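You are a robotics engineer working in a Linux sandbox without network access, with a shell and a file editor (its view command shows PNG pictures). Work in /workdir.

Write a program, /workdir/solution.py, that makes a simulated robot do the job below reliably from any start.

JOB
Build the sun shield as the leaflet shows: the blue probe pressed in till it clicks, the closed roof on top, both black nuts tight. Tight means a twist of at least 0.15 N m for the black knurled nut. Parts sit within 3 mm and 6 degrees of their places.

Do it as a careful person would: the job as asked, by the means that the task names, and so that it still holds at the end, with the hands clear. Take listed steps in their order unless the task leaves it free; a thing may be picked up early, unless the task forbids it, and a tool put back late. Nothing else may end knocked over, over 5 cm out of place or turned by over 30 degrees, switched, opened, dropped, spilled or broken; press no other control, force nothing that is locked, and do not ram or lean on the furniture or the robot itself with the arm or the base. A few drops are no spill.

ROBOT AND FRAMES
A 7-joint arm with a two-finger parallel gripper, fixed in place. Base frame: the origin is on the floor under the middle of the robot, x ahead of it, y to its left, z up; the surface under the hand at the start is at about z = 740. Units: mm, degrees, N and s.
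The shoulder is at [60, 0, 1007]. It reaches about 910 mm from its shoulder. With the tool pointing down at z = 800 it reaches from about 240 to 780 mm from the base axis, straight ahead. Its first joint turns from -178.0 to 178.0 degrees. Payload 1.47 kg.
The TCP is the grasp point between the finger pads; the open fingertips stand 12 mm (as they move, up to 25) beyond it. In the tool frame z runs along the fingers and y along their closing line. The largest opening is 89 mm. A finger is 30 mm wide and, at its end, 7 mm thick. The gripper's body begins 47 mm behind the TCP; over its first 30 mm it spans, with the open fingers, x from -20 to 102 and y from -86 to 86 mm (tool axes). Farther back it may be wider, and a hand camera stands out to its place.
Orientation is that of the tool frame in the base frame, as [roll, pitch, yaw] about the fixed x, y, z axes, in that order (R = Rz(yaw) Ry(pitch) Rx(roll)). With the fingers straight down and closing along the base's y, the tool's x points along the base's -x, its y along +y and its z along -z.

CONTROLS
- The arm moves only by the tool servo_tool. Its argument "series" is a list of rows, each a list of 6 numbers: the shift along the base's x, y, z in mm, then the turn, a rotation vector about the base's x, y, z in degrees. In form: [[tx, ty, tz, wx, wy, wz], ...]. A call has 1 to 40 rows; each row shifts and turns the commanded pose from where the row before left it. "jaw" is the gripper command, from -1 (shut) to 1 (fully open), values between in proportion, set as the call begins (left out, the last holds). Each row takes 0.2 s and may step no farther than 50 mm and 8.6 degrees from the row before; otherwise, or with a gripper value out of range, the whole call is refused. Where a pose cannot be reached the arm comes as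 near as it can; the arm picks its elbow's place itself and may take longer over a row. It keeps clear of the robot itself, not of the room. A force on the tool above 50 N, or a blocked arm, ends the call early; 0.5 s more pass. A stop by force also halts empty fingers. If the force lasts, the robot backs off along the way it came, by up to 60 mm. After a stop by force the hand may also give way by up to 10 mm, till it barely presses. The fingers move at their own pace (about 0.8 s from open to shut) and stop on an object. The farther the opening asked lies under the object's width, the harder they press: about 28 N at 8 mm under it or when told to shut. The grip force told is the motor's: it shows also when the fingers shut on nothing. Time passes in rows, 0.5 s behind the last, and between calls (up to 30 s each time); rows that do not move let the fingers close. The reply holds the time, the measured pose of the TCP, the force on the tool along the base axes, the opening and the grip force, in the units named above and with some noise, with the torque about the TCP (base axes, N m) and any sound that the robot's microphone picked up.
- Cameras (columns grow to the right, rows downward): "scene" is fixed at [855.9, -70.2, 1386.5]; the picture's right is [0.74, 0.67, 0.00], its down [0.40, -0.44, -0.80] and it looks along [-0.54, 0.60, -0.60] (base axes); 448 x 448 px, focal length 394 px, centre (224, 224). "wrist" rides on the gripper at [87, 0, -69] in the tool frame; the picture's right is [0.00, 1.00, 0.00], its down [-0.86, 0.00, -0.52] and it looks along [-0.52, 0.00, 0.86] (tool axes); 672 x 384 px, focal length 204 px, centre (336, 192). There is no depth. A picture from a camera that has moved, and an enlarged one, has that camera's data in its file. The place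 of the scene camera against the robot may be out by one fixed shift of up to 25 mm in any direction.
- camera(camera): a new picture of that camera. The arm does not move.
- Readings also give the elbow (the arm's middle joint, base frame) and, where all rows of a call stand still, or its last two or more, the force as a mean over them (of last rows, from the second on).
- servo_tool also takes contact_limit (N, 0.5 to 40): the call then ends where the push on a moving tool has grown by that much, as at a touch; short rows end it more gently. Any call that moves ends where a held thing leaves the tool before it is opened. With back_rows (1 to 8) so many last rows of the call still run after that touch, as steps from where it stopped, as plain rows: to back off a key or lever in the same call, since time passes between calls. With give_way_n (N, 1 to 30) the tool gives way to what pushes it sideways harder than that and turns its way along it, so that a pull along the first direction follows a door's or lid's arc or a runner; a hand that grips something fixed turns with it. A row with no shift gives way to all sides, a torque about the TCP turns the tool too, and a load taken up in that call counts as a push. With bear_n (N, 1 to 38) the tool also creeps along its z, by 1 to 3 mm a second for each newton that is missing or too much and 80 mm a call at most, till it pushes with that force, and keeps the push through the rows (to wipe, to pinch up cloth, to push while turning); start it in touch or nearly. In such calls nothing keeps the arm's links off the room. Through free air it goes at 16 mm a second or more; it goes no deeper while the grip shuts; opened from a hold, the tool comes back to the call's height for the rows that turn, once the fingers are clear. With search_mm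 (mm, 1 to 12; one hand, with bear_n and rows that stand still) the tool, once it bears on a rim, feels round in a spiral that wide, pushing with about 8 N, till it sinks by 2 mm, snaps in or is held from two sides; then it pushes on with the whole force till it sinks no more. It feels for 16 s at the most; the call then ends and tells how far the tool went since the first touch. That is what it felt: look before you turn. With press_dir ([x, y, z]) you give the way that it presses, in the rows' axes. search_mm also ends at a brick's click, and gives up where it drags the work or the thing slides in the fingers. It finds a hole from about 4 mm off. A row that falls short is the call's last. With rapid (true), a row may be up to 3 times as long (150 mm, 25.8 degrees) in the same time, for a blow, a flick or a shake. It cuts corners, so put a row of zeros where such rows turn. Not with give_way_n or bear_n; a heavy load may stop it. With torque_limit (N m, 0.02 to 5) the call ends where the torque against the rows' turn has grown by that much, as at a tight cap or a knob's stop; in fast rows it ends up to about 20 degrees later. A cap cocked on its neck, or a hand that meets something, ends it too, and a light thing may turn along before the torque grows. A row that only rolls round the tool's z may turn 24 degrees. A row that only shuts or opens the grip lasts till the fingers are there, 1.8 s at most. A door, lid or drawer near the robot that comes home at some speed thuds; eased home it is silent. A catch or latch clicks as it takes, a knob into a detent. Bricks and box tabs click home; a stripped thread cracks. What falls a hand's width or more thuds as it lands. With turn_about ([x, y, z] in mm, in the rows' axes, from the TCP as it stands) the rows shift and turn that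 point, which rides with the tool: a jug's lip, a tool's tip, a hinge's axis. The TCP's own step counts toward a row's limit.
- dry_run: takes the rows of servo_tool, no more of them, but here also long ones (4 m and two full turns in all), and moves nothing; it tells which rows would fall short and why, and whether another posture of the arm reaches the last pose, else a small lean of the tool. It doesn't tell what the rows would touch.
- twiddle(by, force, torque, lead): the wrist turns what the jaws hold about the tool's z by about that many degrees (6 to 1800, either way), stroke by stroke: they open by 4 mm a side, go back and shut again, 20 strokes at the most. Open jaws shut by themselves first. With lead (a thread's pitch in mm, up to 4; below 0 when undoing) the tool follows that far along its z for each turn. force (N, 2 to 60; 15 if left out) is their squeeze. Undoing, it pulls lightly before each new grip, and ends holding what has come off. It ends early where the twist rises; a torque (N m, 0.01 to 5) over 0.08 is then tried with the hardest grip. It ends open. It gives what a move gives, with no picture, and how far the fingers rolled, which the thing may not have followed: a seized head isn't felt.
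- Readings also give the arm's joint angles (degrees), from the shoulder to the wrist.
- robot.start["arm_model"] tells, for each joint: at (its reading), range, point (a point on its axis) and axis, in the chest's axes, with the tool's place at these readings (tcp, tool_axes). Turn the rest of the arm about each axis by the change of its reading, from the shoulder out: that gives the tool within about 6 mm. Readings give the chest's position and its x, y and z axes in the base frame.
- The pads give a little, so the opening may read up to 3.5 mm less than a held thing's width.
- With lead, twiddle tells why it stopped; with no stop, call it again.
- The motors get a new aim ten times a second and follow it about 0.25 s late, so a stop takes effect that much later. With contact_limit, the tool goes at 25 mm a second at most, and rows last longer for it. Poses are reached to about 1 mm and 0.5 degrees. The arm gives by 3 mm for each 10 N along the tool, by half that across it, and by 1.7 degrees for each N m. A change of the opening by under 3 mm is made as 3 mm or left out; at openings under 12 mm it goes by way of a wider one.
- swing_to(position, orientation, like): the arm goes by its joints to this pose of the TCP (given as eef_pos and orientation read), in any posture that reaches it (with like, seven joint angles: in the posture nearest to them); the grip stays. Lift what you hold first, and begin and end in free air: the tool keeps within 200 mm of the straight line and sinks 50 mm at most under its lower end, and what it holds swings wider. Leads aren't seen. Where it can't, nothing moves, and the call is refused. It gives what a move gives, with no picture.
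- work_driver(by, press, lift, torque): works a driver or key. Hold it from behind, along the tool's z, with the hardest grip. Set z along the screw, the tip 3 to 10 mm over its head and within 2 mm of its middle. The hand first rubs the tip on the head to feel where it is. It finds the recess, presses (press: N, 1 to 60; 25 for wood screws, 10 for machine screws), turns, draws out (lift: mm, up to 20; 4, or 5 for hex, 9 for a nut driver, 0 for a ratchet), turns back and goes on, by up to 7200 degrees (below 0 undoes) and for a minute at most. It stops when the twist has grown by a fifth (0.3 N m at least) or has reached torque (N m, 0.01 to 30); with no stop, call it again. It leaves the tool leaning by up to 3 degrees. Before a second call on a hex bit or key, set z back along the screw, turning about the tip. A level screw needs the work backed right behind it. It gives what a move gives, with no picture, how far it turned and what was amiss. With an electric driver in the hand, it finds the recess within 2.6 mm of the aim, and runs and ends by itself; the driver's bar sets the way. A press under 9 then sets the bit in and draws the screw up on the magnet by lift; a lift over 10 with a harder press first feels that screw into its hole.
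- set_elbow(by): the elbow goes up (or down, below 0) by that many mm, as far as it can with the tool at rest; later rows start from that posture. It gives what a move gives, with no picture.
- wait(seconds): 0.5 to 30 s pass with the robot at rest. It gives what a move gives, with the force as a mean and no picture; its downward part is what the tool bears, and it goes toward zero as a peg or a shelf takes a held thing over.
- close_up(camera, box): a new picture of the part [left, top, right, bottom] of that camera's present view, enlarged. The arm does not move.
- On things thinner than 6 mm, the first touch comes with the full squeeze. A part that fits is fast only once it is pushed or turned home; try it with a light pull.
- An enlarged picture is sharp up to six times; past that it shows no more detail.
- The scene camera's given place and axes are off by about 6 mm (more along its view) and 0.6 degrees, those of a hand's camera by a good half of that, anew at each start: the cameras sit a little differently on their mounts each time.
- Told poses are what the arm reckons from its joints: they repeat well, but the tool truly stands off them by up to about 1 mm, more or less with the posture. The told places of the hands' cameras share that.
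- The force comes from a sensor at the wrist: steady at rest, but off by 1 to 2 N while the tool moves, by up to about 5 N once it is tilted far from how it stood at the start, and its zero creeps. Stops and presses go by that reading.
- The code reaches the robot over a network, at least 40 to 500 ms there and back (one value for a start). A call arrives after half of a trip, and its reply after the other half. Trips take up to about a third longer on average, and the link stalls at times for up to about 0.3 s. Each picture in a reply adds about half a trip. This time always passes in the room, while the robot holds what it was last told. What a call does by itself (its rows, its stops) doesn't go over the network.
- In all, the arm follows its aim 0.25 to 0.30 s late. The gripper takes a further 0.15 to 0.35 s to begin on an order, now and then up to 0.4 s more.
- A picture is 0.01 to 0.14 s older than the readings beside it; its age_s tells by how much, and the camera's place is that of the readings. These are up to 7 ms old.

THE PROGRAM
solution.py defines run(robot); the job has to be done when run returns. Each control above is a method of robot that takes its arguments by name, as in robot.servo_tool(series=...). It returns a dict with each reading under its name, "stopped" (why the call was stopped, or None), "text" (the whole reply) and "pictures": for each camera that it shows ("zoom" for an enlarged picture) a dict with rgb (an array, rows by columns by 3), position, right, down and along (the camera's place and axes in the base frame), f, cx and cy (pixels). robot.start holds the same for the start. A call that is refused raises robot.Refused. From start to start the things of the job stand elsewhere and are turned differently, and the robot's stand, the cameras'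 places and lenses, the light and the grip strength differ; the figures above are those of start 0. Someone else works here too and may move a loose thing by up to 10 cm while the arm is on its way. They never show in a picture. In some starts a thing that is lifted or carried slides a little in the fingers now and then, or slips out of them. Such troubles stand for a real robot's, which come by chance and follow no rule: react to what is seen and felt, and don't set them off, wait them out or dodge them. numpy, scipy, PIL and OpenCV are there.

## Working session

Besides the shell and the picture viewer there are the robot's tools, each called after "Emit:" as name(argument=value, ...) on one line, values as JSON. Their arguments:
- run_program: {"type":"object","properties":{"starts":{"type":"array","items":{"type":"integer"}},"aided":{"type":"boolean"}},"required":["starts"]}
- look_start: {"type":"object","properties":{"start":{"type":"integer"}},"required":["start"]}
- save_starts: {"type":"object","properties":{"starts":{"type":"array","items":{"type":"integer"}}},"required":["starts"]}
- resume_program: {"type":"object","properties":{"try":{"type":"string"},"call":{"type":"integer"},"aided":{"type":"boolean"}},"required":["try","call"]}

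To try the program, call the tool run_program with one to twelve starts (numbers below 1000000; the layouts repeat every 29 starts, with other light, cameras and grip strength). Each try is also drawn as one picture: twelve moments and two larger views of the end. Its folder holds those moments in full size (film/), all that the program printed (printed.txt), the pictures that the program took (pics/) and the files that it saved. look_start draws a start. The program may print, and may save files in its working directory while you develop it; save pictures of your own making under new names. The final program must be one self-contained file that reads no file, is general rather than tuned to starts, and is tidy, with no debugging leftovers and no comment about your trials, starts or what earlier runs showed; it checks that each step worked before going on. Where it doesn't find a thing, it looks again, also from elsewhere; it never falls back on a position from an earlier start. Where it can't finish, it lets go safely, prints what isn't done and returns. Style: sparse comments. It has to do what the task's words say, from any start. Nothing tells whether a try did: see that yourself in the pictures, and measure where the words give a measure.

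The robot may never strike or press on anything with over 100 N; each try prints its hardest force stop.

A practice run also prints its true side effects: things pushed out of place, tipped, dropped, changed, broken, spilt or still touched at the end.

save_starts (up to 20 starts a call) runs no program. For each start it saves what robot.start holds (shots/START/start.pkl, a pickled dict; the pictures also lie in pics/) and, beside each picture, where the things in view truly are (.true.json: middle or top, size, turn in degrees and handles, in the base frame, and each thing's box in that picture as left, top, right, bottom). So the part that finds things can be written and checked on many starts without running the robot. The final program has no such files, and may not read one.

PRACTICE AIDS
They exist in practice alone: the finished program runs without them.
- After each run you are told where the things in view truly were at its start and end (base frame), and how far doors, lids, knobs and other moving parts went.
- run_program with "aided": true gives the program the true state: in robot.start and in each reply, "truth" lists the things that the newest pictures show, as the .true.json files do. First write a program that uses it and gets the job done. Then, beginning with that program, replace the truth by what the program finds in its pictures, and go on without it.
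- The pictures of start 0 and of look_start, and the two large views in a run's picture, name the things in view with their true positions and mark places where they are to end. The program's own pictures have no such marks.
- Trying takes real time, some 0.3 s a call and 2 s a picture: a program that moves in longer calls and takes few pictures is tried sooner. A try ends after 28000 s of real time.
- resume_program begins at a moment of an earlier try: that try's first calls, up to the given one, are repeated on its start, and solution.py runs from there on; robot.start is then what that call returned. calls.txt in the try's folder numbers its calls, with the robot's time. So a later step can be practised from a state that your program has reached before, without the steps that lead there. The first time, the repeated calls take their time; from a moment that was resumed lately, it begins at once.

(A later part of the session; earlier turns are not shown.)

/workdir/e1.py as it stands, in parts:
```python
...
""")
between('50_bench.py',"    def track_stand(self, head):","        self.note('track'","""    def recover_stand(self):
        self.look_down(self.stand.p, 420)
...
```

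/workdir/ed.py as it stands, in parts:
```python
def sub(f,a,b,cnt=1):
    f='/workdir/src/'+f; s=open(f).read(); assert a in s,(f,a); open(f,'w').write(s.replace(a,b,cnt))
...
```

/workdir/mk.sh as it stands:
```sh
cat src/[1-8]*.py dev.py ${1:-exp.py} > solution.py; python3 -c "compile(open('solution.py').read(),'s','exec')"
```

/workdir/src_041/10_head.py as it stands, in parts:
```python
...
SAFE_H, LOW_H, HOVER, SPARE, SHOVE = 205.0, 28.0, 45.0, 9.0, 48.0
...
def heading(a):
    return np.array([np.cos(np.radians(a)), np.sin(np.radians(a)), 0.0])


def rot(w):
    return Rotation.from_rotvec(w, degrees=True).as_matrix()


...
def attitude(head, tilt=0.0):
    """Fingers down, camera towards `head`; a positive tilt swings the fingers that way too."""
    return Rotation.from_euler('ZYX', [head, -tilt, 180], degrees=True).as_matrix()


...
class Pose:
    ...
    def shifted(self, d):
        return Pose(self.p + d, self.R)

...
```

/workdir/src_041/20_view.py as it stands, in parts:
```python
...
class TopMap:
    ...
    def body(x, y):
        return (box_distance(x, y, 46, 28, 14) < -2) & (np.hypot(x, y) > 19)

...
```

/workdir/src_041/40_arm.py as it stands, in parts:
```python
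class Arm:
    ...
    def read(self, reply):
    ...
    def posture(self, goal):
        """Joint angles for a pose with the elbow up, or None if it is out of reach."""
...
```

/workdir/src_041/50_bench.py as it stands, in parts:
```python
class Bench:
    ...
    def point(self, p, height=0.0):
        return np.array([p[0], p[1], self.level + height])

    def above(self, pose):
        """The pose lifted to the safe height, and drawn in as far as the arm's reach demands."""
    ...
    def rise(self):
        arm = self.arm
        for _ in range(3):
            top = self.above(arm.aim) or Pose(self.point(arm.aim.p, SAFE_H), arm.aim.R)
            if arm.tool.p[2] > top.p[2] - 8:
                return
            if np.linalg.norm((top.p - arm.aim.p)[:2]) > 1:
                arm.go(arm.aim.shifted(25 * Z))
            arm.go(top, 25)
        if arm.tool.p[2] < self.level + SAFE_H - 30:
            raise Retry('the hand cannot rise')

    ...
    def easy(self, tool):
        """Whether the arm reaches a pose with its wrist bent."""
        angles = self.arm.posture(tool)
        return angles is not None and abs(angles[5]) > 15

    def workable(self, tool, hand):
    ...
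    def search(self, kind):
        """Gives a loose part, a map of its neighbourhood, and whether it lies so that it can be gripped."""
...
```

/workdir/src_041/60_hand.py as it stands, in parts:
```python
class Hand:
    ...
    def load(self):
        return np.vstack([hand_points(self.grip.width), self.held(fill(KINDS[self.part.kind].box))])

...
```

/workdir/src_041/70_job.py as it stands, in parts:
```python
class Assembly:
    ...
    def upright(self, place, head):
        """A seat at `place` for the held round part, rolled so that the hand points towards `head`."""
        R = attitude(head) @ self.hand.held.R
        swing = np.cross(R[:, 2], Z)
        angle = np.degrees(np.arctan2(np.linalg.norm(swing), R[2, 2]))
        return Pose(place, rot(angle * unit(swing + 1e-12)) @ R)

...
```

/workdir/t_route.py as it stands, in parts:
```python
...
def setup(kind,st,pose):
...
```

```bash
cd /workdir; grep -n "^151 " runs/042_start263/trace.txt; grep -h "out of reach" runs/04[0-2]*/trace.txt runs/039*/trace.txt runs/038*/trace.txt | cut -c1-520 | head -30; cat exp_drop3.py; for s in 261 262 263 264 265 266 267 268; do echo == $s; cat runs/042_start$s/printed.txt | cut -c1-150 | uniq -c | head -30; done
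```

```text
203:151 205.9 servo go<go2<rise  [270.4, 311.9, 905.9] [179.8, -61.9, 45.2] F [-0.5, -0.4, -1.4] [0.18, -0.16, -0.03] w 24.3 0.0 [ 96   2 -20 179  31 -62   1] ["out of reach, approached as far as the arm can: row 4 (row 4: the arm would meet the robot's body; short by 23.0 mm and 0.0 degrees)"]
151 205.9 servo go<go2<rise  [270.4, 311.9, 905.9] [179.8, -61.9, 45.2] F [-0.5, -0.4, -1.4] [0.18, -0.16, -0.03] w 24.3 0.0 [ 96   2 -20 179  31 -62   1] ["out of reach, approached as far as the arm can: row 4 (row 4: the arm would meet the robot's body; short by 23.0 mm and 0.0 degrees)"]
106 168.4 servo go<go2<rise  [375.9, 274.3, 958.1] [-180.0, -61.9, 44.9] F [-0.8, -0.3, 1.3] [-0.08, 0.05, -0.06] w 24.4 0.1 [ 176   43 -126  162  136   27 -110] ["out of reach, approached as far as the arm can: row 7 (row 7: the arm would meet the robot's body; short by 20.0 mm and 0.0 degrees)"]
143 258.8 servo feel<<genexpr><glide {'contact_limit': 8} [285.8, 306.6, 799.8] [176.2, -57.9, 53.9] F [2.2, -0.5, 0.9] [-0.06, 0.29, 0.26] w 14.4 28.4 [ 176  -71 -123  167   11  -95  -58] ['out of reach, approached as far as the arm can: row 12 (row 12: joint 1, 6 at its end (1 is at the shoulder); short by 2.0 mm and 6.0 degrees)']
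168 309.4 servo feel<<genexpr><glide {'contact_limit': 8} [273.5, 317.9, 799.2] [174.9, -56.5, 57.5] F [2.1, -0.7, 0.9] [-0.05, 0.29, 0.26] w 14.4 27.6 [ 175  -76 -119  166   14  -95  -65] ['out of reach, approached as far as the arm can: row 11 (row 11: joint 1, 6 at its end (1 is at the shoulder); short by 1.0 mm and 4.0 degrees)']
160 295.0 servo feel<<genexpr><glide {'contact_limit': 8} [379.2, 350.5, 800.4] [179.6, -61.9, 45.5] F [-1.5, -1.1, -0.5] [0.12, -0.14, -0.05] w 14.8 28.1 [ 135   53  -71  150  175   44 -121] ["out of reach, approached as far as the arm can: row 10 (row 10: the arm would meet the robot's body; short by 4.0 mm and 0.0 degrees)"]
import sys
final_run=run
def run(robot):
    spy=Spy(robot); init=Assembly.__init__
    def hook(self,r): init(self,r); spy.job=self
    Assembly.__init__=hook
    rng=np.random.default_rng(int(abs(robot.start['eef_pos'][0])*10)+SEED)
    go,feel=Arm.go,Arm.feel; st={'n':0,'name':'','k':0,'at':0}
    def maybe(self,goal,do):
        if sys._getframe(2).f_code.co_name=='carry' and st['n']<st['max']:
            st['k']+=1
            if st['k']>st['at']:
                st['n']+=1; st['k']=0; st['at']=rng.choice([0,0,1,1,2])
                t=rng.uniform(0.15,1); a=self.aim
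                do(Pose(a.p+t*(goal.p-a.p),rot(t*rotvec(goal.R@a.R.T))@a.R))
                job=spy.job; kind=job.hand.part.kind; where=(self.tool@job.hand.held).p
                key={'ring':'ring','roof':'roof','nut':'nut','probe':'air probe'}[kind]
                job.hand.held=None; self.jaws(self.width+10)
                self.hold_still(5)
                job.bench.look_down(job.bench.stand.p,420); job.eye.wide()
                c=[x for x in spy.truth if key in x['name']]
                old=st['truth']; c=[x for x in c if all(np.linalg.norm(np.array(x['centre'])-o['centre'])>2 for o in old)]
                print('DROP',st['name'][4:],job.bench.stand.inv()(where).round(),'->',*[(job.bench.stand.inv()(x['centre']).round().astype(int).tolist(),x['tilt']) for x in c],flush=True)
                raise Retry('test')
    def go2(self,goal,step=30): maybe(self,goal,lambda g:go(self,g,step)); return go(self,goal,step)
    def feel2(self,goal,limit,step=5): maybe(self,goal,lambda g:feel(self,g,limit,step)); return feel(self,goal,limit,step)
    Arm.go,Arm.feel=go2,feel2
    cand=Bench.search
    def search(self,kind):
        self.look_down(self.stand.p,420); self.eye.wide(); st['truth']=spy.truth
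        return cand(self,kind)
    Bench.search=search
    att=Assembly.attempt
    def attempt(self,name,step):
        st.update(n=0,name=name,k=0,at=rng.choice([0,0,1,1,2]),max=2 if 'nut' in name or 'probe' in name else 1)
        try: att(self,name,step)
        except GiveUp as e:
            if 'nut' not in name and 'probe' not in name: raise
            print('FAILED',name,e); self.bench.plugged=True
    Assembly.attempt=attempt
    fas=Assembly.fasten
    def fasten(self,x,again):
        nut=self.nut_on(x) if again else None
        if nut is None: self.set_nut(x); nut=self.nut_on(x)
        if nut is None: raise Retry('not on')
        t=min((t for t in spy.truth if 'nut' in t['name']),key=lambda t:np.linalg.norm(np.array(t['centre'])-nut.p))
        print('ON',t['tilt'])
    Assembly.fasten=fasten
    import builtins
    global print
    print=lambda *a,**k: None if 'test' in str(a[0]) and 'Trouble' in str(a[0]) else builtins.print(*a,**k)
    try: final_run(spy)
    finally:
        Assembly.__init__=init; Assembly.attempt=att; Arm.go,Arm.feel=go,feel; Assembly.fasten=fas; Bench.search=cand; spy.save()
SEED=1
== 261
      1 DROP probe [-88. -50.  78.] -> ([-95, -70, 7], 90)
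      1 DROP probe [-50. -87. 101.] -> ([-49, -86, 22], 0)
      1 DROP first ring [-83. -49. 158.] -> ([-94, -59, 8], 0)
      1 DROP second ring [-62. 107. 121.] -> ([-63, 106, 8], 0)
      1 DROP third ring [-51. -29. 158.] -> ([-88, -126, 8], 180)
      1 Stopped, as no usable ring was found. Not done: the third ring, the roof, the first nut, the second nut.
== 262
      1 DROP probe [ 33. -56. 109.] -> ([132, -163, 7], 90)
      1 DROP probe [ -1.   0. 112.] -> ([23, -9, 56], 105)
      1 FAILED the probe no usable probe was found
      1 DROP first ring [-107.  -62.   60.] -> ([-100, -64, 8], 0)
      1 Trouble with the first ring: the ring has moved.
      6 Trouble with the first ring: the ring does not go down.
      1 Stopped, as too many attempts failed. Not done: the first ring, the second ring, the third ring, the roof, the first nut, the second nut.
== 263
      1 Trouble with the probe: it slipped out of the fingers.
      1 Trouble with the probe: the probe has moved.
      1 DROP probe [ 67. -37. 156.] -> ([68, -73, 7], 90)
      5 Trouble with the probe: the hand cannot rise.
      1 FAILED the probe too many attempts failed
      8 Trouble with the first ring: the hand cannot rise.
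      1 Stopped, as too many attempts failed. Not done: the first ring, the second ring, the third ring, the roof, the first nut, the second nut.
== 264
      1 DROP probe [  0.  22. 144.] -> ([-16, 127, 7], 90)
      1 DROP probe [ 49. -86.  75.] -> ([49, -86, 22], 0)
      1 DROP first ring [  0.  -1. 154.] -> ([0, -1, 54], 0)
      1 DROP second ring [-122.    1.  128.] -> ([-122, 1, 8], 0)
      1 DROP third ring [-123.   -1.  125.] -> ([-127, 23, 8], 0)
      1 DROP roof [-107.   63.  127.] -> ([-105, 63, 8], 0)
      1 Trouble with the first nut: it slipped out of the fingers.
      1 DROP first nut [-100.   57.  103.] -> ([-80, 90, 11], 90)
      1 DROP first nut [  1.  88. 137.] -> ([1, 87, 6], 0)
      1 ON 0
      1 Trouble with the second nut: it slipped out of the fingers.
      1 DROP second nut [-29.  -1. 153.] -> ([-23, -8, 125], 90)
      1 FAILED the second nut no usable nut was found
      1 The sun shield is built.
== 265
      1 DROP probe [-24. -42. 107.] -> ([-22, -40, 40], 0)
      7 Trouble with the probe: the probe lies out of reach.
      1 FAILED the probe too many attempts failed
      1 DROP first ring [-75. -43. 157.] -> ([-101, -57, 8], 0)
      1 DROP second ring [-26. -15. 159.] -> ([-40, 7, 56], 38)
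      1 Trouble with the second ring: the ring has moved.
      6 Trouble with the second ring: the ring does not go down.
      1 Stopped, as too many attempts failed. Not done: the second ring, the third ring, the roof, the first nut, the second nut.
== 266
      1 DROP probe [ 28. -16. 161.] -> ([-7, -72, 12], 113)
      1 DROP probe [ 50. -88.  65.] -> ([51, -86, 22], 0)
      1 DROP first ring [ -38. -123.   57.] ->
      1 DROP second ring [-107.   63.  147.] -> ([-102, 62, 8], 0)
      1 DROP third ring [  0.  -1. 155.] -> ([0, 0, 90], 0)
      1 DROP roof [  0.  -1. 150.] -> ([1, 1, 108], 0)
      1 DROP first nut [  1.  88. 130.] -> ([2, 90, 6], 0)
      1 DROP first nut [ 36.  30. 160.] -> ([-92, 112, 6], 180)
      1 ON 0
      1 DROP second nut [-138.  -75.  100.] ->
      1 DROP second nut [-32.  -2. 158.] -> ([-1419, -787, -729], 90)
      1 FAILED the second nut no usable nut was found
      1 The sun shield is built.
== 267
      1 DROP probe [ 71. -41. 156.] -> ([56, 230, 7], 90)
      1 DROP probe [ -1.  99. 113.] -> ([4, 87, 7], 90)
      1 Trouble with the probe: the probe has moved.
      1 DROP first ring [ -0.  -1. 153.] -> ([1, -1, 54], 0)
      1 DROP second ring [-108.   62.  127.] -> ([-106, 61, 8], 0)
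      1 Trouble with the third ring: it slipped out of the fingers.
      1 DROP third ring [-153.   -0.   72.] -> ([-151, -1, 8], 0)
      1 DROP roof [  0. 125.  96.] -> ([3, 106, 8], 0)
      1 DROP first nut [ 30.  -2. 147.] -> ([31, 0, 128], 0)
      1 ON 0
      1 DROP second nut [-55. -20. 158.] -> ([-239, -127, 6], 180)
      1 DROP second nut [-146.    1.   64.] -> ([-145, 1, 6], 0)
      1 ON 0
      1 The sun shield is built.
== 268
      1 DROP probe [-40. -67. 108.] -> ([-59, -60, 7], 90)
      1 DROP probe [-51. -87.  79.] -> ([-51, -84, 22], 0)
      1 Trouble with the first ring: it slipped out of the fingers.
      1 DROP first ring [  5.  67. 158.] -> ([-4, 72, 17], 18)
      1 DROP second ring [ -3.  -1. 158.] -> ([0, -1, 72], 0)
      1 DROP third ring [-124.   -0.   81.] -> ([-123, 3, 8], 0)
      1 Trouble with the roof: it slipped out of the fingers.
      1 DROP roof [124.  42. 133.] -> ([189, 50, 8], 0)
      1 Trouble with the first nut: the nut has moved.
      1 DROP first nut [ 30.  -0. 151.] -> ([29, 0, 128], 0)
      1 ON 0
      1 DROP second nut [-30.  -1. 152.] -> ([-30, 0, 128], 0)
      1 ON 0
      1 The sun shield is built.
```

```bash
cd /workdir; python3 - <<'E'
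import glob,re,numpy as np
for d in sorted(glob.glob('runs/038_*')+glob.glob('runs/04[0-2]_*')+glob.glob('runs/039*')):
    try: L=open(d+'/trace.txt').read().split('\n')
    except: continue
    st=[l for l in L if ' stand [' in l]
    J=[];P=[]
    for l in L:
        m=re.search(r' w [\d.]+ [\d.-]+ \[([^\]]*)\]',l)
        if m:
            j=np.array(m.group(1).split(),int); J.append(j)
            if 'press<' in l and 'plug_in' in l: P.append(j)
    J=np.array(J)
    print(d[5:],st[0].split('stand')[1][:28] if st else '', 'max j4',J[:,3].max(),'max|j3|',abs(J[:,2]).max(),'max j1',J[:,0].max(),'press',P[0] if P else '')
E
python3 -c "
import pickle,glob
s=pickle.load(open(sorted(glob.glob('/workdir/shots/*/start.pkl'))[0],'rb'));print(s['arm_model'])"
```

```text
038_start203  [453.55 422.33 740.17] -44. max j4 152 max|j3| 32 max j1 82 press [ 72  38 -25 143  -2 -60  17]
038_start204  [312.74 422.88 740.4 ] -44. max j4 161 max|j3| 115 max j1 70 press [ 21  54  55 151  29 -87 -36]
038_start205  [312.09 422.3  740.38] -44. max j4 167 max|j3| 131 max j1 79 press [-57 -47 130 159  14 -59  42]
038_start206  [453.59 422.96 740.37] -44. max j4 161 max|j3| 43 max j1 76 press [ 20  43  33 142  10 -66 -24]
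038_start207  [383.9  493.9  740.96] -44. max j4 156 max|j3| 39 max j1 108 press [  72   20  -11  131 -157   33  171]
038_start208  [418.72 386.95 739.68] -44. max j4 160 max|j3| 129 max j1 72 press [-82 -51 128 151  -8 -69  42]
038_start209  [489.66 316.64 739.99] -45. max j4 159 max|j3| 123 max j1 155 press [ 154  -56 -121  151    3  -60  -52]
038_start210  [381.82 422.79 739.67] -44. max j4 164 max|j3| 113 max j1 72 press [ 14  51  50 147  21 -77 -36]
038_start211  [454.83 494.12 741.38] -44. max j4 164 max|j3| 91 max j1 134 press [107  68 -66 131 -16 -54  69]
038_start212  [383.25 493.31 740.64] -45. max j4 151 max|j3| 40 max j1 90 press [  51   19    9  131 -154   35  162]
038_start213  [347.22 388.43 741.71] -44. max j4 153 max|j3| 13 max j1 96 press 
038_start214  [418.45 386.87 740.73] -45. max j4 170 max|j3| 41 max j1 108 press [ 16  40  35 151  10 -70 -23]
039_start232  [454.04 422.64 740.74] -45. max j4 150 max|j3| 70 max j1 126 press 
039_start233  [312.27 423.37 740.76] -45. max j4 152 max|j3| 12 max j1 87 press 
039_start234  [312.43 422.83 741.39] -45. max j4 167 max|j3| 123 max j1 176 press 
039_start235  [454.51 422.7  739.99] -45. max j4 171 max|j3| 112 max j1 157 press 
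039_start236  [383.84 494.19 740.45] -44. max j4 140 max|j3| 37 max j1 109 press 
039_start237  [419.59 387.53 742.03] -45. max j4 146 max|j3| 41 max j1 87 press 
039_start238  [489.87 316.54 740.12] -45. max j4 165 max|j3| 22 max j1 58 press 
039_start239  [383.43 422.67 740.04] -44. max j4 148 max|j3| 12 max j1 59 press 
039_start240  [454.8  493.04 741.37] -45. max j4 154 max|j3| 55 max j1 125 press 
039_start241  [382.45 493.29 741.11] -44. max j4 147 max|j3| 97 max j1 90 press 
039_start242  [347.57 387.47 740.98] -44. max j4 153 max|j3| 22 max j1 96 press 
039_start243  [418.95 388.15 740.85] -44. max j4 166 max|j3| 112 max j1 87 press 
040_start232  [454.16 422.56 740.65] -44. max j4 150 max|j3| 119 max j1 81 press [  29   18   18  134 -174   33  170]
040_start233  [312.21 423.31 740.85] -45. max j4 174 max|j3| 24 max j1 70 press 
040_start234  [312.4  422.86 741.47] -45. max j4 162 max|j3| 14 max j1 86 press [  76    5  -10  150 -151   40  168]
040_start235  [454.5  422.74 739.99] -45. max j4 161 max|j3| 13 max j1 78 press [ 41  36   9 142   6 -60  -6]
040_start236  [383.8  494.19 740.42] -44. max j4 150 max|j3| 19 max j1 100 press [ 71  36  -4 138  22 -56   0]
040_start237  [419.58 387.49 742.17] -44. max j4 164 max|j3| 116 max j1 169 press [ 134   51  -75  145  167   39 -119]
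040_start238  [489.78 316.52 740.04] -45. max j4 156 max|j3| 61 max j1 44 press [-12  42  43 151  -6 -61 -32]
040_start239  [383.55 422.69 740.82] -44. max j4 163 max|j3| 12 max j1 101 press [ 62  34  -1 150  15 -67   2]
040_start240  [454.74 493.14 741.14] -45. max j4 151 max|j3| 8 max j1 66 press [ 57  39   0 131  14 -54  -3]
040_start241  [382.55 493.36 741.02] -44. max j4 158 max|j3| 127 max j1 84 press 
041_start233  [312.24 423.29 740.78] -45. max j4 173 max|j3| 50 max j1 72 press [ 39  41  37 152  31 -79 -18]
041_start236  [383.82 494.15 740.31] -44. max j4 149 max|j3| 14 max j1 98 press [ 64  36   3 138  24 -57  -4]
041_start241  [382.47 493.32 740.42] -44. max j4 158 max|j3| 127 max j1 84 press [ 55  38  14 137  26 -60 -11]
041_start242  [347.61 387.42 740.93] -45. max j4 173 max|j3| 39 max j1 73 press [ 26  41  38 156  21 -80 -21]
041_start243  [418.93 388.19 740.75] -45. max j4 159 max|j3| 114 max j1 78 press [  39   10    9  144 -175   36  176]
042_start261  [454.17 422.45 740.55] -44. max j4 162 max|j3| 32 max j1 102 press [ 42  36   8 143   6 -62  -6]
042_start262  [312.78 423.   741.35] -44. max j4 175 max|j3| 110 max j1 103 press 
042_start263  [312.49 422.67 740.51] -45. max j4 179 max|j3| 33 max j1 96 press 
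042_start264  [454.42 423.28 740.52] -44. max j4 164 max|j3| 38 max j1 80 press [ 43  35   7 143   6 -60  -4]
042_start265  [383.78 493.78 741.17] -45. max j4 149 max|j3| 36 max j1 105 press 
042_start266  [417.69 387.82 741.33] -44. max j4 172 max|j3| 126 max j1 176 press [ 35  33  16 152   7 -67  -9]
042_start267  [488.66 317.46 741.04] -44. max j4 157 max|j3| 42 max j1 86 press [  14   12   18  142  163   35 -176]
042_start268  [383.69 422.5  740.99] -45. max j4 170 max|j3| 126 max j1 175 press [ 57  33   4 150  16 -67  -1]
{'at': [78.96, 0.99, 0.7, 95.91, -0.04, 83.05, -100.33], 'range': [[-175.0, 175.0], [-116.0, 118.0], [-175.0, 175.0], [-3.0, 181.0], [-175.0, 175.0], [-95.0, 178.0], [-175.0, 175.0]], 'point': [[60.0, 0.0, 0.0], [60.0, 0.0, 0.0], [61.0, 5.0, 293.0], [70.4, 56.6, 292.0], [133.1, 400.3, 327.8], [133.1, 400.3, 327.8], [146.8, 475.1, 230.9]], 'axis': [[0.0, 0.0, 1.0], [-0.9815, 0.1915, 0.0], [0.0033, 0.017, 0.9999], [-0.9838, 0.1795, 0.0002], [0.1781, 0.9766, -0.1202], [-0.9838, 0.1794, -0.0004], [0.0005, 0.0006, -1.0]], 'slides': [False, False, False, False, False, False, False], 'tcp': [146.9, 475.2, 81.1], 'tool_axes': [[-1.0, 0.0001, -0.0005], [0.0001, 1.0, 0.0006], [0.0005, 0.0006, -1.0]]}
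```

```bash
cd /workdir; python3 - <<'E'
from ed import *
sub('50_bench.py','''        for _ in range(3):
            top = self.above(arm.aim) or Pose(self.point(arm.aim.p, SAFE_H), arm.aim.R)
''','''        for count in range(4):
            # Close to the robot's body, a slanted hand only gets up if it turns upright.
            R = attitude(arm.aim.yaw) if count > 1 and arm.tool.p[2] > self.level + 90 else arm.aim.R
            top = self.above(Pose(arm.aim.p, R)) or Pose(self.point(arm.aim.p, SAFE_H), R)
''',1)
sub('50_bench.py','''        """Whether the arm reaches a pose with its wrist bent."""
        angles = self.arm.posture(tool)
        return angles is not None and abs(angles[5]) > 15
''','''        """Whether the arm reaches a pose with its wrist bent and clear of the robot's body."""
        angles = self.arm.posture(tool)
        return angles is not None and abs(angles[5]) > 15 and angles[3] < 164
''',1)
E
cat t_route.py; cat devlib.py
```

```text
from devlib import *
import collections,time
class R: pass
r=R(); r.start=pickle.load(open('shots/8/start.pkl','rb')); r.out=open('/dev/null','w')
job=Assembly(r); b,h,arm=job.bench,job.hand,job.arm
class G:
    room='room'; shore='shore'; inland=clutter=None
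    def at(s,im,p):
        l=b.stand.inv()(p); sh=np.clip(np.minimum(l[:,1]+150,280-l[:,0]),0,999)
        return sh if im=='shore' else np.minimum(sh,np.clip(np.linalg.norm((p-b.stand.p)[:,:2],axis=1)-62,0,80))
class G0:
    room=inland=clutter=None
    def at(s,im,p): return np.zeros(len(p))
b.ground=G()
def setup(kind,st,pose):
    b.stand=flat([*st,740],-45); b.plugged=kind!='probe'; b.stacked={'probe':0,'ring':1,'roof':3,'nut':4}[kind]
    part=Part(kind,pose,1); g=h.choose_grip(part,G0())
    if g is None or not g.ready: return None
    h.part,h.grip,h.held=part,g,g.tool.inv()@pose
    arm.aim=arm.tool=g.tool.shifted(LOW_H*Z); arm.reply={'joint angles':arm.posture(arm.aim),'t':0}
    if kind=='probe': return job.over(job.upright(b.stand.p,job.across_rods()),SOCKET_H+PLUG_END+12)
    if kind=='nut': return job.over(job.upright(b.stand([ROD_X*rng.choice([1,-1]),0,ROD_H]),job.across_rods()),ROD_H+19)
    seat=b.shell_seat(b.stacked)
    if (seat@h.held.inv()).R[:,0]@heading(job.along_rods())<0: seat=flat(seat.p,seat.yaw+180)
    return job.over(seat,ROD_H+19)
rng=np.random.default_rng(0)
def cases(kind,n):
    for st in [(454,494),(313,423),(489,317),(383,423)]:
        for _ in range(n):
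            rad=KINDS[kind].radius+(75 if kind!='nut' else 55)+rng.uniform(0,1)*130; p=np.r_[st,740]+rad*heading(rng.uniform(0,360)); yaw=rng.uniform(0,360)
            if p[:2]@[.707,.707]<st@np.array([.707,.707])-130: continue
            pose=Pose(p+7.5*Z,rot(yaw*Z)@rot(90*Y)) if kind=='probe' else flat(p,yaw if kind!='nut' else 0)
            goal=setup(kind,st,pose)
            if goal is not None: yield st,pose,goal
if __name__=='__main__':
    kind=sys.argv[1]; C=collections.Counter()
    for st,pose,goal in cases(kind,int(sys.argv[2])):
        t=time.process_time(); res=None
        for stage,top,end,risk in sorted(h.stages(goal),key=lambda r:r[-1]):
            way=h.low_way(stage) if h.clear(between(stage,top),10) and b.easy(top) else None
            if way: res=(len(way),b.stand.inv()((stage@h.held).p).round(),round(stage.R[2,2],2),round((end@h.held).p[2]-740)); break
        C[res and res[-1]]+=1
        print(st,b.stand.inv()(pose.p)[:2].round(),round(h.grip.tool.yaw),h.grip.cost,res,'%.1fs'%(time.process_time()-t))
    print(C)
import pickle,json,glob,sys
exec(''.join(open(f).read() for f in sorted(glob.glob('/workdir/src/[1-8]*.py'))))
from show import grid
np.set_printoptions(precision=2,suppress=True,linewidth=200)
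def load(run): return pickle.load(open(f'/workdir/runs/{run}/log.pkl','rb'))
def mkview(l):
    tool=Eye.told(l['pic'])@Pose(*l['told']).inv()
    v=View(l['pic'],tool@Pose(*l['mount'])); v.tool=tool; return v
def overlay(v,pose,shape,im=None,col=(255,0,0),up=1):
    if im is None: im=cv2.resize(v.rgb.astype('u1'),None,fx=up,fy=up,interpolation=cv2.INTER_CUBIC)
    for e in shape(pose.inv()(v.cam.p)):
        if len(e.points):
            for q in (v.pixels(pose(e.points))+.5)*up-.5: cv2.circle(im,(int(q[0]*16),int(q[1]*16)),16,col,-1,cv2.LINE_AA,4)
    return im
```

```bash
cd /workdir; python3 t_route.py probe 8 2>&1 | tail -30; sh mk.sh; wc -l solution.py
```

```text
(454, 494) [ 99. -41.] -31 0 (1, array([ 87., -50.,  44.]), np.float64(-1.0), 169) 2.1s
(454, 494) [211. -82.] 1 0 (1, array([ 87., -50.,  44.]), np.float64(-1.0), 169) 2.3s
(454, 494) [-138.  -42.] 10 0 (2, array([-50., -87.,  48.]), np.float64(-0.47), 109) 1.1s
(313, 423) [-185.  -10.] -1 0 (1, array([-87., -50.,  44.]), np.float64(-1.0), 169) 0.6s
(313, 423) [-194.  -17.] 49 0 (1, array([-87., -50.,  44.]), np.float64(-1.0), 169) 0.6s
(313, 423) [167.  15.] -24 0 (1, array([ 87., -50.,  44.]), np.float64(-1.0), 169) 0.7s
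(313, 423) [-177.   42.] 141 0 (1, array([-87., -50.,  44.]), np.float64(-1.0), 169) 0.7s
(313, 423) [-132.  177.] -136 0 (1, array([ -0., 100.,  44.]), np.float64(-1.0), 149) 0.7s
(489, 317) [112. -30.] -77 0 (1, array([ 87., -50.,  44.]), np.float64(-1.0), 169) 2.4s
(489, 317) [136.   1.] 21 0 (1, array([ 87., -50.,  44.]), np.float64(-1.0), 169) 2.1s
(489, 317) [-24. 147.] 162 0 (1, array([ -0., 100.,  44.]), np.float64(-1.0), 149) 0.7s
(489, 317) [   3. -119.] -26 0 (2, array([ 50., -87.,  48.]), np.float64(-0.47), 109) 1.5s
(383, 423) [ 101. -123.] -104 0 (1, array([ 87., -50.,  44.]), np.float64(-1.0), 169) 0.7s
(383, 423) [ 14. 226.] -98 0 (1, array([ -0., 100.,  44.]), np.float64(-1.0), 149) 0.7s
Counter({169: 9, 149: 3, 109: 2})
1636 solution.py
```

```bash
cd /workdir; for lim in 180 170 167; do sed -i "s/angles\[3\] < [0-9]*/angles[3] < $lim/" src/50_bench.py; echo $lim; python3 t_route.py probe 12 2>&1 | tail -1; done; sed -i "s/angles\[3\] < [0-9]*/angles[3] < 164/" src/50_bench.py;  python3 t_route.py probe 12 2>&1 | tail -1; python3 - <<'E'
import sys; sys.argv=['x']
from t_route import *
for st in [(454,494),(313,423),(489,317),(383,423),(347,388),(419,388),(454,423)]:
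    pose=Pose(np.r_[st,747.5]+150*heading(135),rot(45*Z)@rot(90*Y))
    goal=setup('probe',st,pose)
    if goal is None: print(st,None); continue
    out=[]
    for d in (0,50,87,100):
      for dz in (-41,20):
        a=arm.posture(goal.shifted(-d*heading(45)+dz*Z)); out.append(None if a is None else (int(a[3]),int(a[5])))
    print(st,out)
E
```

```text
180
Counter({109: 8, 169: 7, 149: 4})
170
Counter({169: 9, 109: 6, 149: 4})
167
Counter({169: 9, 109: 6, 149: 4})
Counter({169: 11, 109: 4, 149: 4})
(454, 494) None
(313, 423) [(152, -72), (157, -63), (159, -78), (165, -68), (164, -82), (171, -71), (166, -83), (172, -72)]
(489, 317) [(147, -68), (152, -60), (155, -76), (161, -65), (160, -81), (167, -70), (162, -83), (169, -71)]
(383, 423) [(147, -69), (152, -60), (155, -76), (161, -66), (161, -82), (167, -70), (163, -84), (169, -72)]
(347, 388) [(155, -76), (161, -66), (163, -84), (169, -72), (168, -88), (174, -80), (170, -88), None]
(419, 388) [(148, -70), (154, -61), (157, -78), (163, -68), (162, -85), (169, -73), (164, -88), (171, -75)]
(454, 423) None
```

```bash
cd /workdir; sed -i "s/angles\[3\] < [0-9]*/angles[3] < 169/" src/50_bench.py; sh mk.sh; head -5 runs/042_start263/calls.txt; sed -n 148,152p runs/042_start263/calls.txt
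```

```text
1 3.6 s swing_to
2 3.7 s camera
3 6.1 s swing_to
4 6.2 s close_up
5 8.8 s servo_tool
148 201.7 s servo_tool
149 202.8 s servo_tool
150 204.4 s servo_tool
151 205.9 s servo_tool
152 206.7 s servo_tool
```

```bash
cd /workdir; cat src/20_view.py
```

```text
class View:
    """A picture, its camera's pose, and colour maps that tell the parts from the wood."""

    def __init__(self, picture, cam):
        self.cam, self.f = cam, picture['f']
        self.centre = np.array([picture['cx'], picture['cy']]) - 0.5
        self.rgb = picture['rgb'].astype(np.float32)
        r, g, b = np.moveaxis(self.rgb, 2, 0)
        self.channels = {'light': b, 'dark': -r, 'blue': b - r, 'grey': 2 * (b - g)}

    def pixels(self, points, cam=None):
        cam = cam or self.cam
        d = (points - cam.p) @ cam.R
        return self.centre + self.f * d[..., :2] / np.maximum(d[..., 2:], 1.0)

    def inside(self, q, margin=3):
        h, w = self.rgb.shape[:2]
        return (q[..., 0] > margin) & (q[..., 0] < w - 1 - margin) & (q[..., 1] > margin) & (q[..., 1] < h - 1 - margin)

    def sample(self, image, points):
        q = self.pixels(points).astype(np.float32)
        return cv2.remap(image, q[..., 0], q[..., 1], cv2.INTER_LINEAR)

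    @cached_property
    def classes(self):
        """Maps stacked in the order of WOOD, WHITE, DARK, BLUE (soft masks), REDNESS and SHADE."""
        r, g, b = np.moveaxis(cv2.GaussianBlur(self.rgb, (0, 0), 0.7) + 6, 2, 0)
        yellow, red = np.log(g / b), np.log(r / g)
        bench = (yellow > 0.12) & (red < 0.17) & (g > 70)
        tone, level = (np.median(yellow[bench]), np.median(g[bench])) if bench.mean() > 0.01 else (0.22, 160)

        def ramp(v, lo, hi):
            return np.clip((v - lo) / (hi - lo), 0, 1)

        wood = ramp(yellow, tone - 0.17, tone - 0.09)
        blue = ramp(np.log(b / r), 0.45, 0.7) * ramp(-yellow, 0.2, 0.35)
        white = (1 - wood) * ramp(b / min(level, 215), 0.7, 0.95) * (1 - blue)
        dark = (1 - wood) * ramp(g / level, 0.85, 0.65) * ramp(red, 0.35, 0.2) * (1 - blue)
        return np.dstack([wood, white, dark, blue, red, np.log(g / level)]).astype(np.float32)


WOOD, WHITE, DARK, BLUE, REDNESS, SHADE = range(6)


class TopMap:
    """A view's colour classes, projected on the level plane through `centre`."""

    def __init__(self, view, centre, radius, cell=1.5):
        self.centre, self.cell = np.array(centre, float), cell
        axis = np.arange(-radius, radius + cell / 2, cell)
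        self.points = np.dstack([*np.meshgrid(axis, axis), np.zeros((len(axis),) * 2)]) + self.centre
        self.seen = view.inside(view.pixels(self.points), 0)
        self.maps = view.sample(view.classes, self.points) * self.seen[..., None]

    def mean(self, layer, region, size, yaw=0):
        """Mean of a class over region(x, y), for the region laid at every cell."""
        axis = np.arange(-int(size / self.cell), int(size / self.cell) + 1) * self.cell
        x, y = np.meshgrid(axis, axis)
        c, s, _ = heading(yaw)
        kernel = region(c * x + s * y, c * y - s * x).astype(np.float32)
        return cv2.filter2D(self.maps[..., layer], -1, kernel / kernel.sum(), borderType=cv2.BORDER_CONSTANT)

    def band(self, layer, inner, outer):
        return self.mean(layer, lambda x, y: (np.hypot(x, y) >= inner) & (np.hypot(x, y) <= outer), outer)

    def peaks(self, score, floor, apart):
        score = score.copy()
        while score.max() > floor:
            cell = np.unravel_index(score.argmax(), score.shape)
            yield cell, self.points[cell], score[cell]
            score[np.linalg.norm(self.points - self.points[cell], axis=2) < apart] = -1


def box_distance(x, y, a, b, r):
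    """Signed distance from a rectangle of half sides a, b with corners of radius r."""
    u, v = np.abs(x) - a + r, np.abs(y) - b + r
    return np.hypot(np.maximum(u, 0), np.maximum(v, 0)) + np.minimum(np.maximum(u, v), 0) - r


Part = namedtuple('Part', 'kind pose score')


def spot_stands(view, centre, radius):
    top = TopMap(view, centre + BASE_H * Z, radius, 3.0)
    score = np.minimum(top.band(DARK, 35, 55) + 0.25, top.band(WOOD, 63, 74) + 0.1) - top.band(WOOD, 0, 52)
    for _, p, s in top.peaks(score, 0.75, 100):
        plate = TopMap(view, p + (PLATE_H - BASE_H) * Z, 60)
        middle = (len(plate.points) // 2,) * 2
        fits = {yaw: plate.mean(DARK, lambda x, y: abs(box_distance(x, y, 43, 25, 12) - 6) < 4, 55, yaw)[middle]
                - plate.mean(DARK, lambda x, y: abs(box_distance(x, y, 43, 25, 12) + 6) < 4, 55, yaw)[middle]
                for yaw in range(-90, 90, 5)}
        yield Part('stand', flat(p - BASE_H * Z, max(fits, key=fits.get)), s)


def spot_shells(view, centre, radius):
    top = TopMap(view, centre + 10 * Z, radius, 2.0)

    def body(x, y):
        return (box_distance(x, y, 46, 28, 14) < -2) & (np.hypot(x, y) > 19)

    def border(x, y):
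        return abs(box_distance(x, y, 46, 28, 14) - 6) < 3

    yaws = np.arange(-90, 90, 5)
    scores = np.array([top.mean(WHITE, body, 56, a) - top.mean(WHITE, border, 64, a) for a in yaws])
    closed = top.band(WHITE, 0, 9)
    for cell, p, s in top.peaks(scores.max(0), 0.72, 50):
        yaw = yaws[scores[(slice(None), *cell)].argmax()]
        yield Part('roof' if closed[cell] > 0.6 else 'ring', flat(p - 10 * Z, yaw), s)


def spot_nuts(view, centre, radius):
    top = TopMap(view, centre + 9 * Z, radius, 1.0)
    on_side = np.max([top.mean(DARK, lambda x, y: (abs(x) < 10) & (abs(y) < 4.5), 12, yaw) for yaw in range(0, 180, 30)], 0)
    score = np.maximum(top.band(DARK, 3, 11) - top.band(DARK, 16, 21), on_side + top.band(WOOD, 15, 22) - 1.1)
    score -= 2 * top.band(BLUE, 0, 21)
    score[top.band(WOOD, 16, 24) < 0.35] = 0
    for _, p, s in top.peaks(score, 0.64, 20):
        yield Part('nut', flat(p - 9 * Z, 0), s)


def spot_probes(view, centre, radius):
    """The probe's frame lies in the middle of its blue body, with z towards the grey cap."""
    top = TopMap(view, centre + PROBE_R * Z, radius, 1.0)
    cap_only = top.band(WOOD, 12, 19) - top.band(WOOD, 0, 5) - top.band(DARK, 0, 4)
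    score = np.maximum(top.band(BLUE, 0, 8) - 2 * top.band(BLUE, 17, 26), cap_only - 0.35)
    score[top.band(WOOD, 14, 30) < 0.3] = 0
    for _, p, s in top.peaks(score, 0.45, 30):
        near = TopMap(view, p, 36, 1.0)
        middle = (len(near.points) // 2,) * 2
        fits = {yaw: 1.5 * near.mean(BLUE, lambda x, y: (abs(x) < 10) & (abs(y) < 7), 14, yaw)[middle]
                - near.mean(WOOD, lambda x, y: (abs(x - 18) < 6) & (abs(y) < 5), 26, yaw)[middle]
                + near.mean(WOOD, lambda x, y: (abs(x + 17) < 5) & (abs(y) < 7), 26, yaw)[middle] / 2
                for yaw in range(-180, 180, 6)}
        yield Part('probe', Pose(p, rot(max(fits, key=fits.get) * Z) @ rot(90 * Y)), s)


class Ground(TopMap):
    """What is bare bench round a place, and what stands on it."""

    def __init__(self, view, centre, radius):
        super().__init__(view, centre + 13 * Z, radius, 2.0)
        wood, redness = self.maps[..., WOOD] > 0.5, self.band(REDNESS, 0, 2)
        tone = np.percentile(redness[wood], 15) if wood.any() else 0
        sure = (wood & (redness < tone + 0.07) & (self.band(SHADE, 0, 4) > -0.3)).astype(np.uint8)
        sure = cv2.morphologyEx(sure, cv2.MORPH_OPEN, np.ones((7, 7)))
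        top = np.zeros_like(sure)
        patches = [c for c in cv2.findContours(sure, cv2.RETR_EXTERNAL, cv2.CHAIN_APPROX_SIMPLE)[0]
                   if cv2.contourArea(c) > 0.02 * sure.size]
        if patches:
            cv2.fillConvexPoly(top, cv2.convexHull(np.vstack(patches)), 1)
        bare = top & (wood & (redness < tone + 0.13) & ~self.wooden_blocks())
        self.clutter = cv2.erode(top, np.ones((5, 5))) & (1 - bare)
        self.shore = self.cell * cv2.distanceTransform(np.pad(top, 1), cv2.DIST_L2, 5)[1:-1, 1:-1]
        self.room = self.cell * cv2.distanceTransform(np.pad(bare, 1), cv2.DIST_L2, 5)[1:-1, 1:-1]
        self.inland = self.cell * cv2.distanceTransform(1 - bare, cv2.DIST_L2, 5)

    def wooden_blocks(self):
        """The probe holder has the bench's colour, and gives itself away by its dark hole."""
        blocks = np.zeros(self.seen.shape, bool)
        score = (self.band(SHADE, 8, 15) - self.band(SHADE, 0, 3)) * (self.band(WOOD, 0, 17) > 0.9)
        for cell, p, _ in self.peaks(score, 0.3, 30):
            contrast = {yaw: (self.mean(SHADE, lambda x, y: abs(box_distance(x, y, 20, 20, 0) + 2.5) < 2, 36, yaw)
                              - self.mean(SHADE, lambda x, y: abs(box_distance(x, y, 20, 20, 0) - 2.5) < 2, 36, yaw))[cell]
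                        for yaw in range(0, 90, 6)}
            local = flat(p, max(contrast, key=contrast.get)).inv()(self.points)
            blocks |= box_distance(local[..., 0], local[..., 1], 21, 21, 0) < 0
        return blocks

    def at(self, image, points):
        """A map's values under some points."""
        cells = np.rint((points[:, :2] - self.points[0, 0, :2]) / self.cell).astype(int)
        column, row = np.clip(cells, 0, len(image) - 1).T
        return image[row, column]
```

```bash
cd /workdir; cat src/30_fit.py
```

```text
# A shape maps the camera's place, in the part's frame, to the edges that show from there.
# Across an edge, its channel falls in the direction of the normal.
Edge = namedtuple('Edge', 'points tangents normals channel')


def circle(radius, z, count=40, x=0.0):
    a = (np.arange(count) + 0.5) * 2 * np.pi / count
    normals = np.c_[np.cos(a), np.sin(a), 0 * a]
    return radius * normals + [x, 0, z], np.cross(Z, normals), normals


def line(start, end, normal, count):
    start, end = np.array(start, float), np.array(end, float)
    return np.linspace(start, end, count), np.tile(unit(end - start), (count, 1)), np.tile(normal, (count, 1))


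def sides(a, b, corner, z):
    """The straight parts of a rounded rectangle."""
    lines = [line([corner - a, s * b, z], [a - corner, s * b, z], s * Y, 24) for s in (1, -1)]
    lines += [line([s * a, corner - b, z], [s * a, b - corner, z], s * X, 14) for s in (1, -1)]
    return [np.vstack(column) for column in zip(*lines)]


def rim(curve, upper, lower, eye, channel):
    """Where a curve is outline; the faces that meet in it slope up by `upper` and `lower` degrees."""
    points, tangents, out = curve
    a, b = (out * np.cos(np.radians(s)) + Z * np.sin(np.radians(s)) for s in (upper, lower))
    keep = (np.sum((eye - points) * a, 1) > 0) != (np.sum((eye - points) * b, 1) > 0)
    return Edge(points[keep], tangents[keep], (a + b)[keep], channel)


def flanks(radius, low, high, eye, channel, count=14):
    spread = np.degrees(np.arccos(min(1.0, radius / max(np.hypot(eye[0], eye[1]), 1e-6))))
    normals = [heading(bearing(eye) + s * spread) for s in (1, -1)]
    return [Edge(*line(radius * n + low * Z, radius * n + high * Z, n, count), channel) for n in normals]


def bore(radius, z, x=0.0):
    points, tangents, out = circle(radius, z, 28, x)
    return Edge(points, tangents, -out, 'light')


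def base_shape(eye):
    return [rim(circle(BASE_R - 0.15, BASE_H, 120), 50, 0, eye, 'dark')]


def covered_base_shape(top):
    """The base's rim, but for what a stack of height `top` hides."""
    def shape(eye):
        edge, = base_shape(eye)
        x, y, _ = (edge.points + (eye - edge.points) * (top - 9 - BASE_H) / (eye[2] - BASE_H)).T
        keep = box_distance(x, y, 46, 28, 14) > 1.5
        return [Edge(edge.points[keep], edge.tangents[keep], edge.normals[keep], edge.channel)]

    return shape


def plate_shape(eye):
    return [rim(sides(43.1, 25.1, 15, PLATE_H), 90, 0, eye, 'light')]


def stand_shape(eye):
    socket = [rim(circle(8.95, SOCKET_H), 90, 0, eye, 'dark'), rim(circle(8.95, PLATE_H), 0, -90, eye, 'dark')]
    return base_shape(eye) + plate_shape(eye) + socket


def finger_shape(opening):
    tip, half = tip_reach(opening), opening / 2
    edges = [line([14, s * (half + 2.5), tip - 0.9], [14, s * (half + 5), tip - 0.9], Z, 12) for s in (1, -1)]
    edges += [line([15, s * (half + 7.3), tip - 8], [15, s * (half + 7.3), tip - 4], s * Y, 12) for s in (1, -1)]
    return lambda eye: [Edge(*e, 'dark') for e in edges]


def roof_shape(eye):
    return [rim(sides(46.05, 28, 16, 9), 50, 0, eye, 'light'), rim(sides(41.4, 23.4, 13, 14), 90, 50, eye, 'light'),
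            rim(sides(46.05, 28, 16, 0), 0, -90, eye, 'grey'), bore(2.43, SHELL_H, ROD_X), bore(2.43, SHELL_H, -ROD_X)]


def ring_shape(eye):
    return roof_shape(eye) + [bore(15.7, 14)]


def nut_shape(eye):
    """The knurl, and the bore, the boss's countersink or the boss, whichever shows."""
    edges = [rim(circle(NUT_R, NUT_H, 60), 90, 0, eye, 'dark'), rim(circle(NUT_R, BOSS_H, 60), 0, -90, eye, 'dark'),
             *flanks(NUT_R, 6, 12, eye, 'dark', 6)]
    if abs(unit(eye)[2]) > 0.5:
        return edges + [bore(2.27, NUT_H) if eye[2] > 0 else bore(3.2, 0)]
    return edges + [rim(circle(7.7, 0), 0, -90, eye, 'dark'), *flanks(7.7, 1, 3, eye, 'dark', 3)]


def shoulder_shape(eye):
    """The probe from above: the tip of the cap, and the blue ring round it as far as the cap leaves it free."""
    points, tangents, out = circle(1, 0)
    free = out @ unit(eye) > -0.05
    return [Edge(*circle(3.8, CAP_END), 'light'),
            *(Edge(r * points[free] + 10 * Z, tangents[free], s * out[free], 'blue') for r, s in ((PROBE_R, 1), (6.05, -1)))]


def probe_shape(eye):
    if unit(eye)[2] > 0.9:
        return shoulder_shape(eye)
    return [*flanks(PROBE_R - 0.05, -9, 9, eye, 'blue'), rim(circle(PROBE_R, -10), 0, -90, eye, 'blue'),
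            *flanks(6.05, 14, 22, eye, 'grey', 10), rim(circle(3.8, CAP_END), 90, 30, eye, 'grey'),
            rim(circle(6.05, 23.6), 30, 0, eye, 'grey')]


def held_probe_shape(eye):
    """Between the dark pads, only the cap and the two ends of the blue body show."""
    points, tangents, out = circle(6.05, 11)
    near = out @ eye > 0.3 * np.hypot(eye[0], eye[1])
    return [*flanks(6.05, 14, 22, eye, 'light', 10), rim(circle(3.8, CAP_END), 90, 30, eye, 'light'),
            rim(circle(6.05, 23.6), 30, 0, eye, 'light'), rim(circle(PROBE_R, -10), 0, -90, eye, 'blue'),
            Edge(points[near], tangents[near], 0 * out[near] + Z, 'blue')]


def trace_edge(view, cam, pose, edge, reach):
    """Finds an edge within `reach` mm; gives model points, found pixels and normals in mm per pixel."""
    points = pose(edge.points)
    at = view.pixels(points, cam)
    along = view.pixels(pose(edge.points + 0.01 * edge.tangents), cam) - at + 1e-9
    along = unit(along)
    across = np.c_[along[:, 1], -along[:, 0]]
    across *= np.sign(np.sum((view.pixels(pose(edge.points + 0.01 * edge.normals), cam) - at) * across, 1))[:, None]
    scale = view.f / np.maximum((points - cam.p) @ cam.R[:, 2], 20)
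    span = max(3, int(reach * np.median(scale)))
    steps = np.arange(-span - 2, span + 2.1, 0.5)
    profile = 0
    for offset in (-1.5, 0, 1.5):
        q = (at + offset * along)[:, None] + steps[:, None] * across[:, None]
        profile = profile + map_coordinates(view.channels[edge.channel], [q[..., 1], q[..., 0]],
                                            order=1, mode='nearest') / 3
    fall = -2 * gaussian_filter1d(profile, 2.0, axis=1, order=1, mode='nearest')
    i = np.argmax((fall * np.exp(-0.5 * (steps / span) ** 2))[:, 4:-4], 1) + 4
    row = np.arange(len(at))
    for _ in range(2):
        i = np.clip(i + (fall[row, i + 1] > fall[row, i]) - (fall[row, i - 1] > fall[row, i]), 2, len(steps) - 3)
    before, peak, after = fall[row, i - 1], fall[row, i], fall[row, i + 1]
    found = at + (steps[i] + 0.25 * (before - after) / np.minimum(before - 2 * peak + after, -1e-6))[:, None] * across
    good = (peak > 2) & (peak >= before) & (peak >= after) & view.inside(found)
    return edge.points[good], found[good], (across / scale[:, None])[good]


def adjust(scene, slack, reaches):
    """Fits the unknowns x of scene(x), a list of (view, camera, pose, shape), to the pictures' edges.

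    `slack` is how far each unknown may be expected to stray. Gives x and the share of edges that match.
    """
    slack = np.array(slack, float)
    x = np.zeros(len(slack))
    for reach in reaches:
        traces, total = [], 0
        for view, cam, pose, shape in scene(x):
            edges = [e for e in shape(pose.inv()(cam.p)) if len(e.points)]
            total += sum(len(e.points) for e in edges)
            traces.append([np.vstack(c) for c in zip(*(trace_edge(view, cam, pose, e, reach) for e in edges))])

        def misses(x):
            return np.concatenate([np.sum((view.pixels(pose(points), cam) - found) * across, 1)
                                   for (view, cam, pose, _), (points, found, across) in zip(scene(x), traces)])

        soft = max(reach / 5, 0.15)

        def cost(x):
            miss = misses(x)
            return np.r_[np.sign(miss) * soft * np.sqrt(np.log1p((miss / soft) ** 2)), 0.5 * x / slack]

        x = least_squares(cost, x, x_scale=slack, max_nfev=15).x
    return x, np.sum(np.abs(misses(x)) < 0.45) / total


def fit(view, shape, pose, slack, reaches=(5, 2.5, 1.2, 0.7)):
    x, match = adjust(lambda x: [(view, view.cam, pose.nudged(x), shape)], slack, reaches)
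    return pose.nudged(x), match


def fit_lying(view, shape, pose, turn=6):
    """Fits a part that lies on the bench: it can only shift and turn in that plane."""
    def moved(x):
        return Pose(pose.p + [x[0], x[1], 0], rot(x[2] * Z) @ pose.R)

    x, match = adjust(lambda x: [(view, view.cam, moved(x), shape)], [5, 5, turn], (6, 3, 1.5, 0.7))
    return moved(x), match


def fit_perched(view, shape, pose):
    """Fits a part that may rest on something, raised and tipped."""
    seeds = [Pose(pose.p + lift * Z, rot(tip) @ pose.R)
             for lift in (5, 16) for tip in (0 * X, 13 * X, -13 * X, 13 * Y, -13 * Y)]
    found, match = max((fit(view, shape, seed, [6, 6, 8, 8, 8, 6], (8, 5, 2.5, 1.2, 0.7)) for seed in seeds),
                       key=lambda result: result[1])
    plausible = -1 < found.p[2] - pose.p[2] < 30 and (found.R @ pose.R.T)[2, 2] > 0.85
    return found, match * plausible


def fit_nut(view, guess):
    """Fits a nut that stands upright, or that has fallen on its head or its side."""
    pose = fit_lying(view, nut_shape, guess)[0]
    head, match = fit_lying(view, nut_shape, Pose(pose(NUT_H * Z), rot(180 * X)))
    sunk, face = (np.median(view.sample(view.channels['light'], head(circle(r, 0)[0])[None])) for r in (2.85, 5.5))
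    if match > 0.55 and sunk < 0.8 * face:
        return head, match
    pose, match = fit_lying(view, nut_shape, pose)
    upright = Pose(pose.p), match
    if match > 0.7:
        return upright
    seeds = (Pose(guess.p + 12 * Z - 8 * heading(a), rot(a * Z) @ rot(90 * Y)) for a in range(0, 360, 30))
    return max([upright, *(fit_lying(view, nut_shape, seed) for seed in seeds)], key=lambda result: result[1])


def fit_probe(view, guess):
    """Fits a probe that lies on its side, or that has landed on its plug and shows a blue ring from above."""
    results = [fit_lying(view, probe_shape, guess)]
    top = TopMap(view, guess.p + (PLUG_END + 10 - PROBE_R) * Z, 30, 0.5)
    for _, p, _ in top.peaks(top.band(BLUE, 6, 8) - top.band(BLUE, 0, 5), 0.28, 60):
        results.append(fit_lying(view, probe_shape, Pose(p - 10 * Z), 0.01))
    return max(results, key=lambda result: result[1])


def fit_turn(view, shape, pose):
    """Finds the heading of an oblong part whose place is known, trying the expected one first."""
    results = []
    for turn in sorted(range(-80, 91, 10), key=abs):
        found, match = fit_lying(view, shape, flat(pose.p, pose.yaw + turn))
        results.append((match, found.yaw))
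        if match > 0.45:
            break
    return max(results)[::-1]
```

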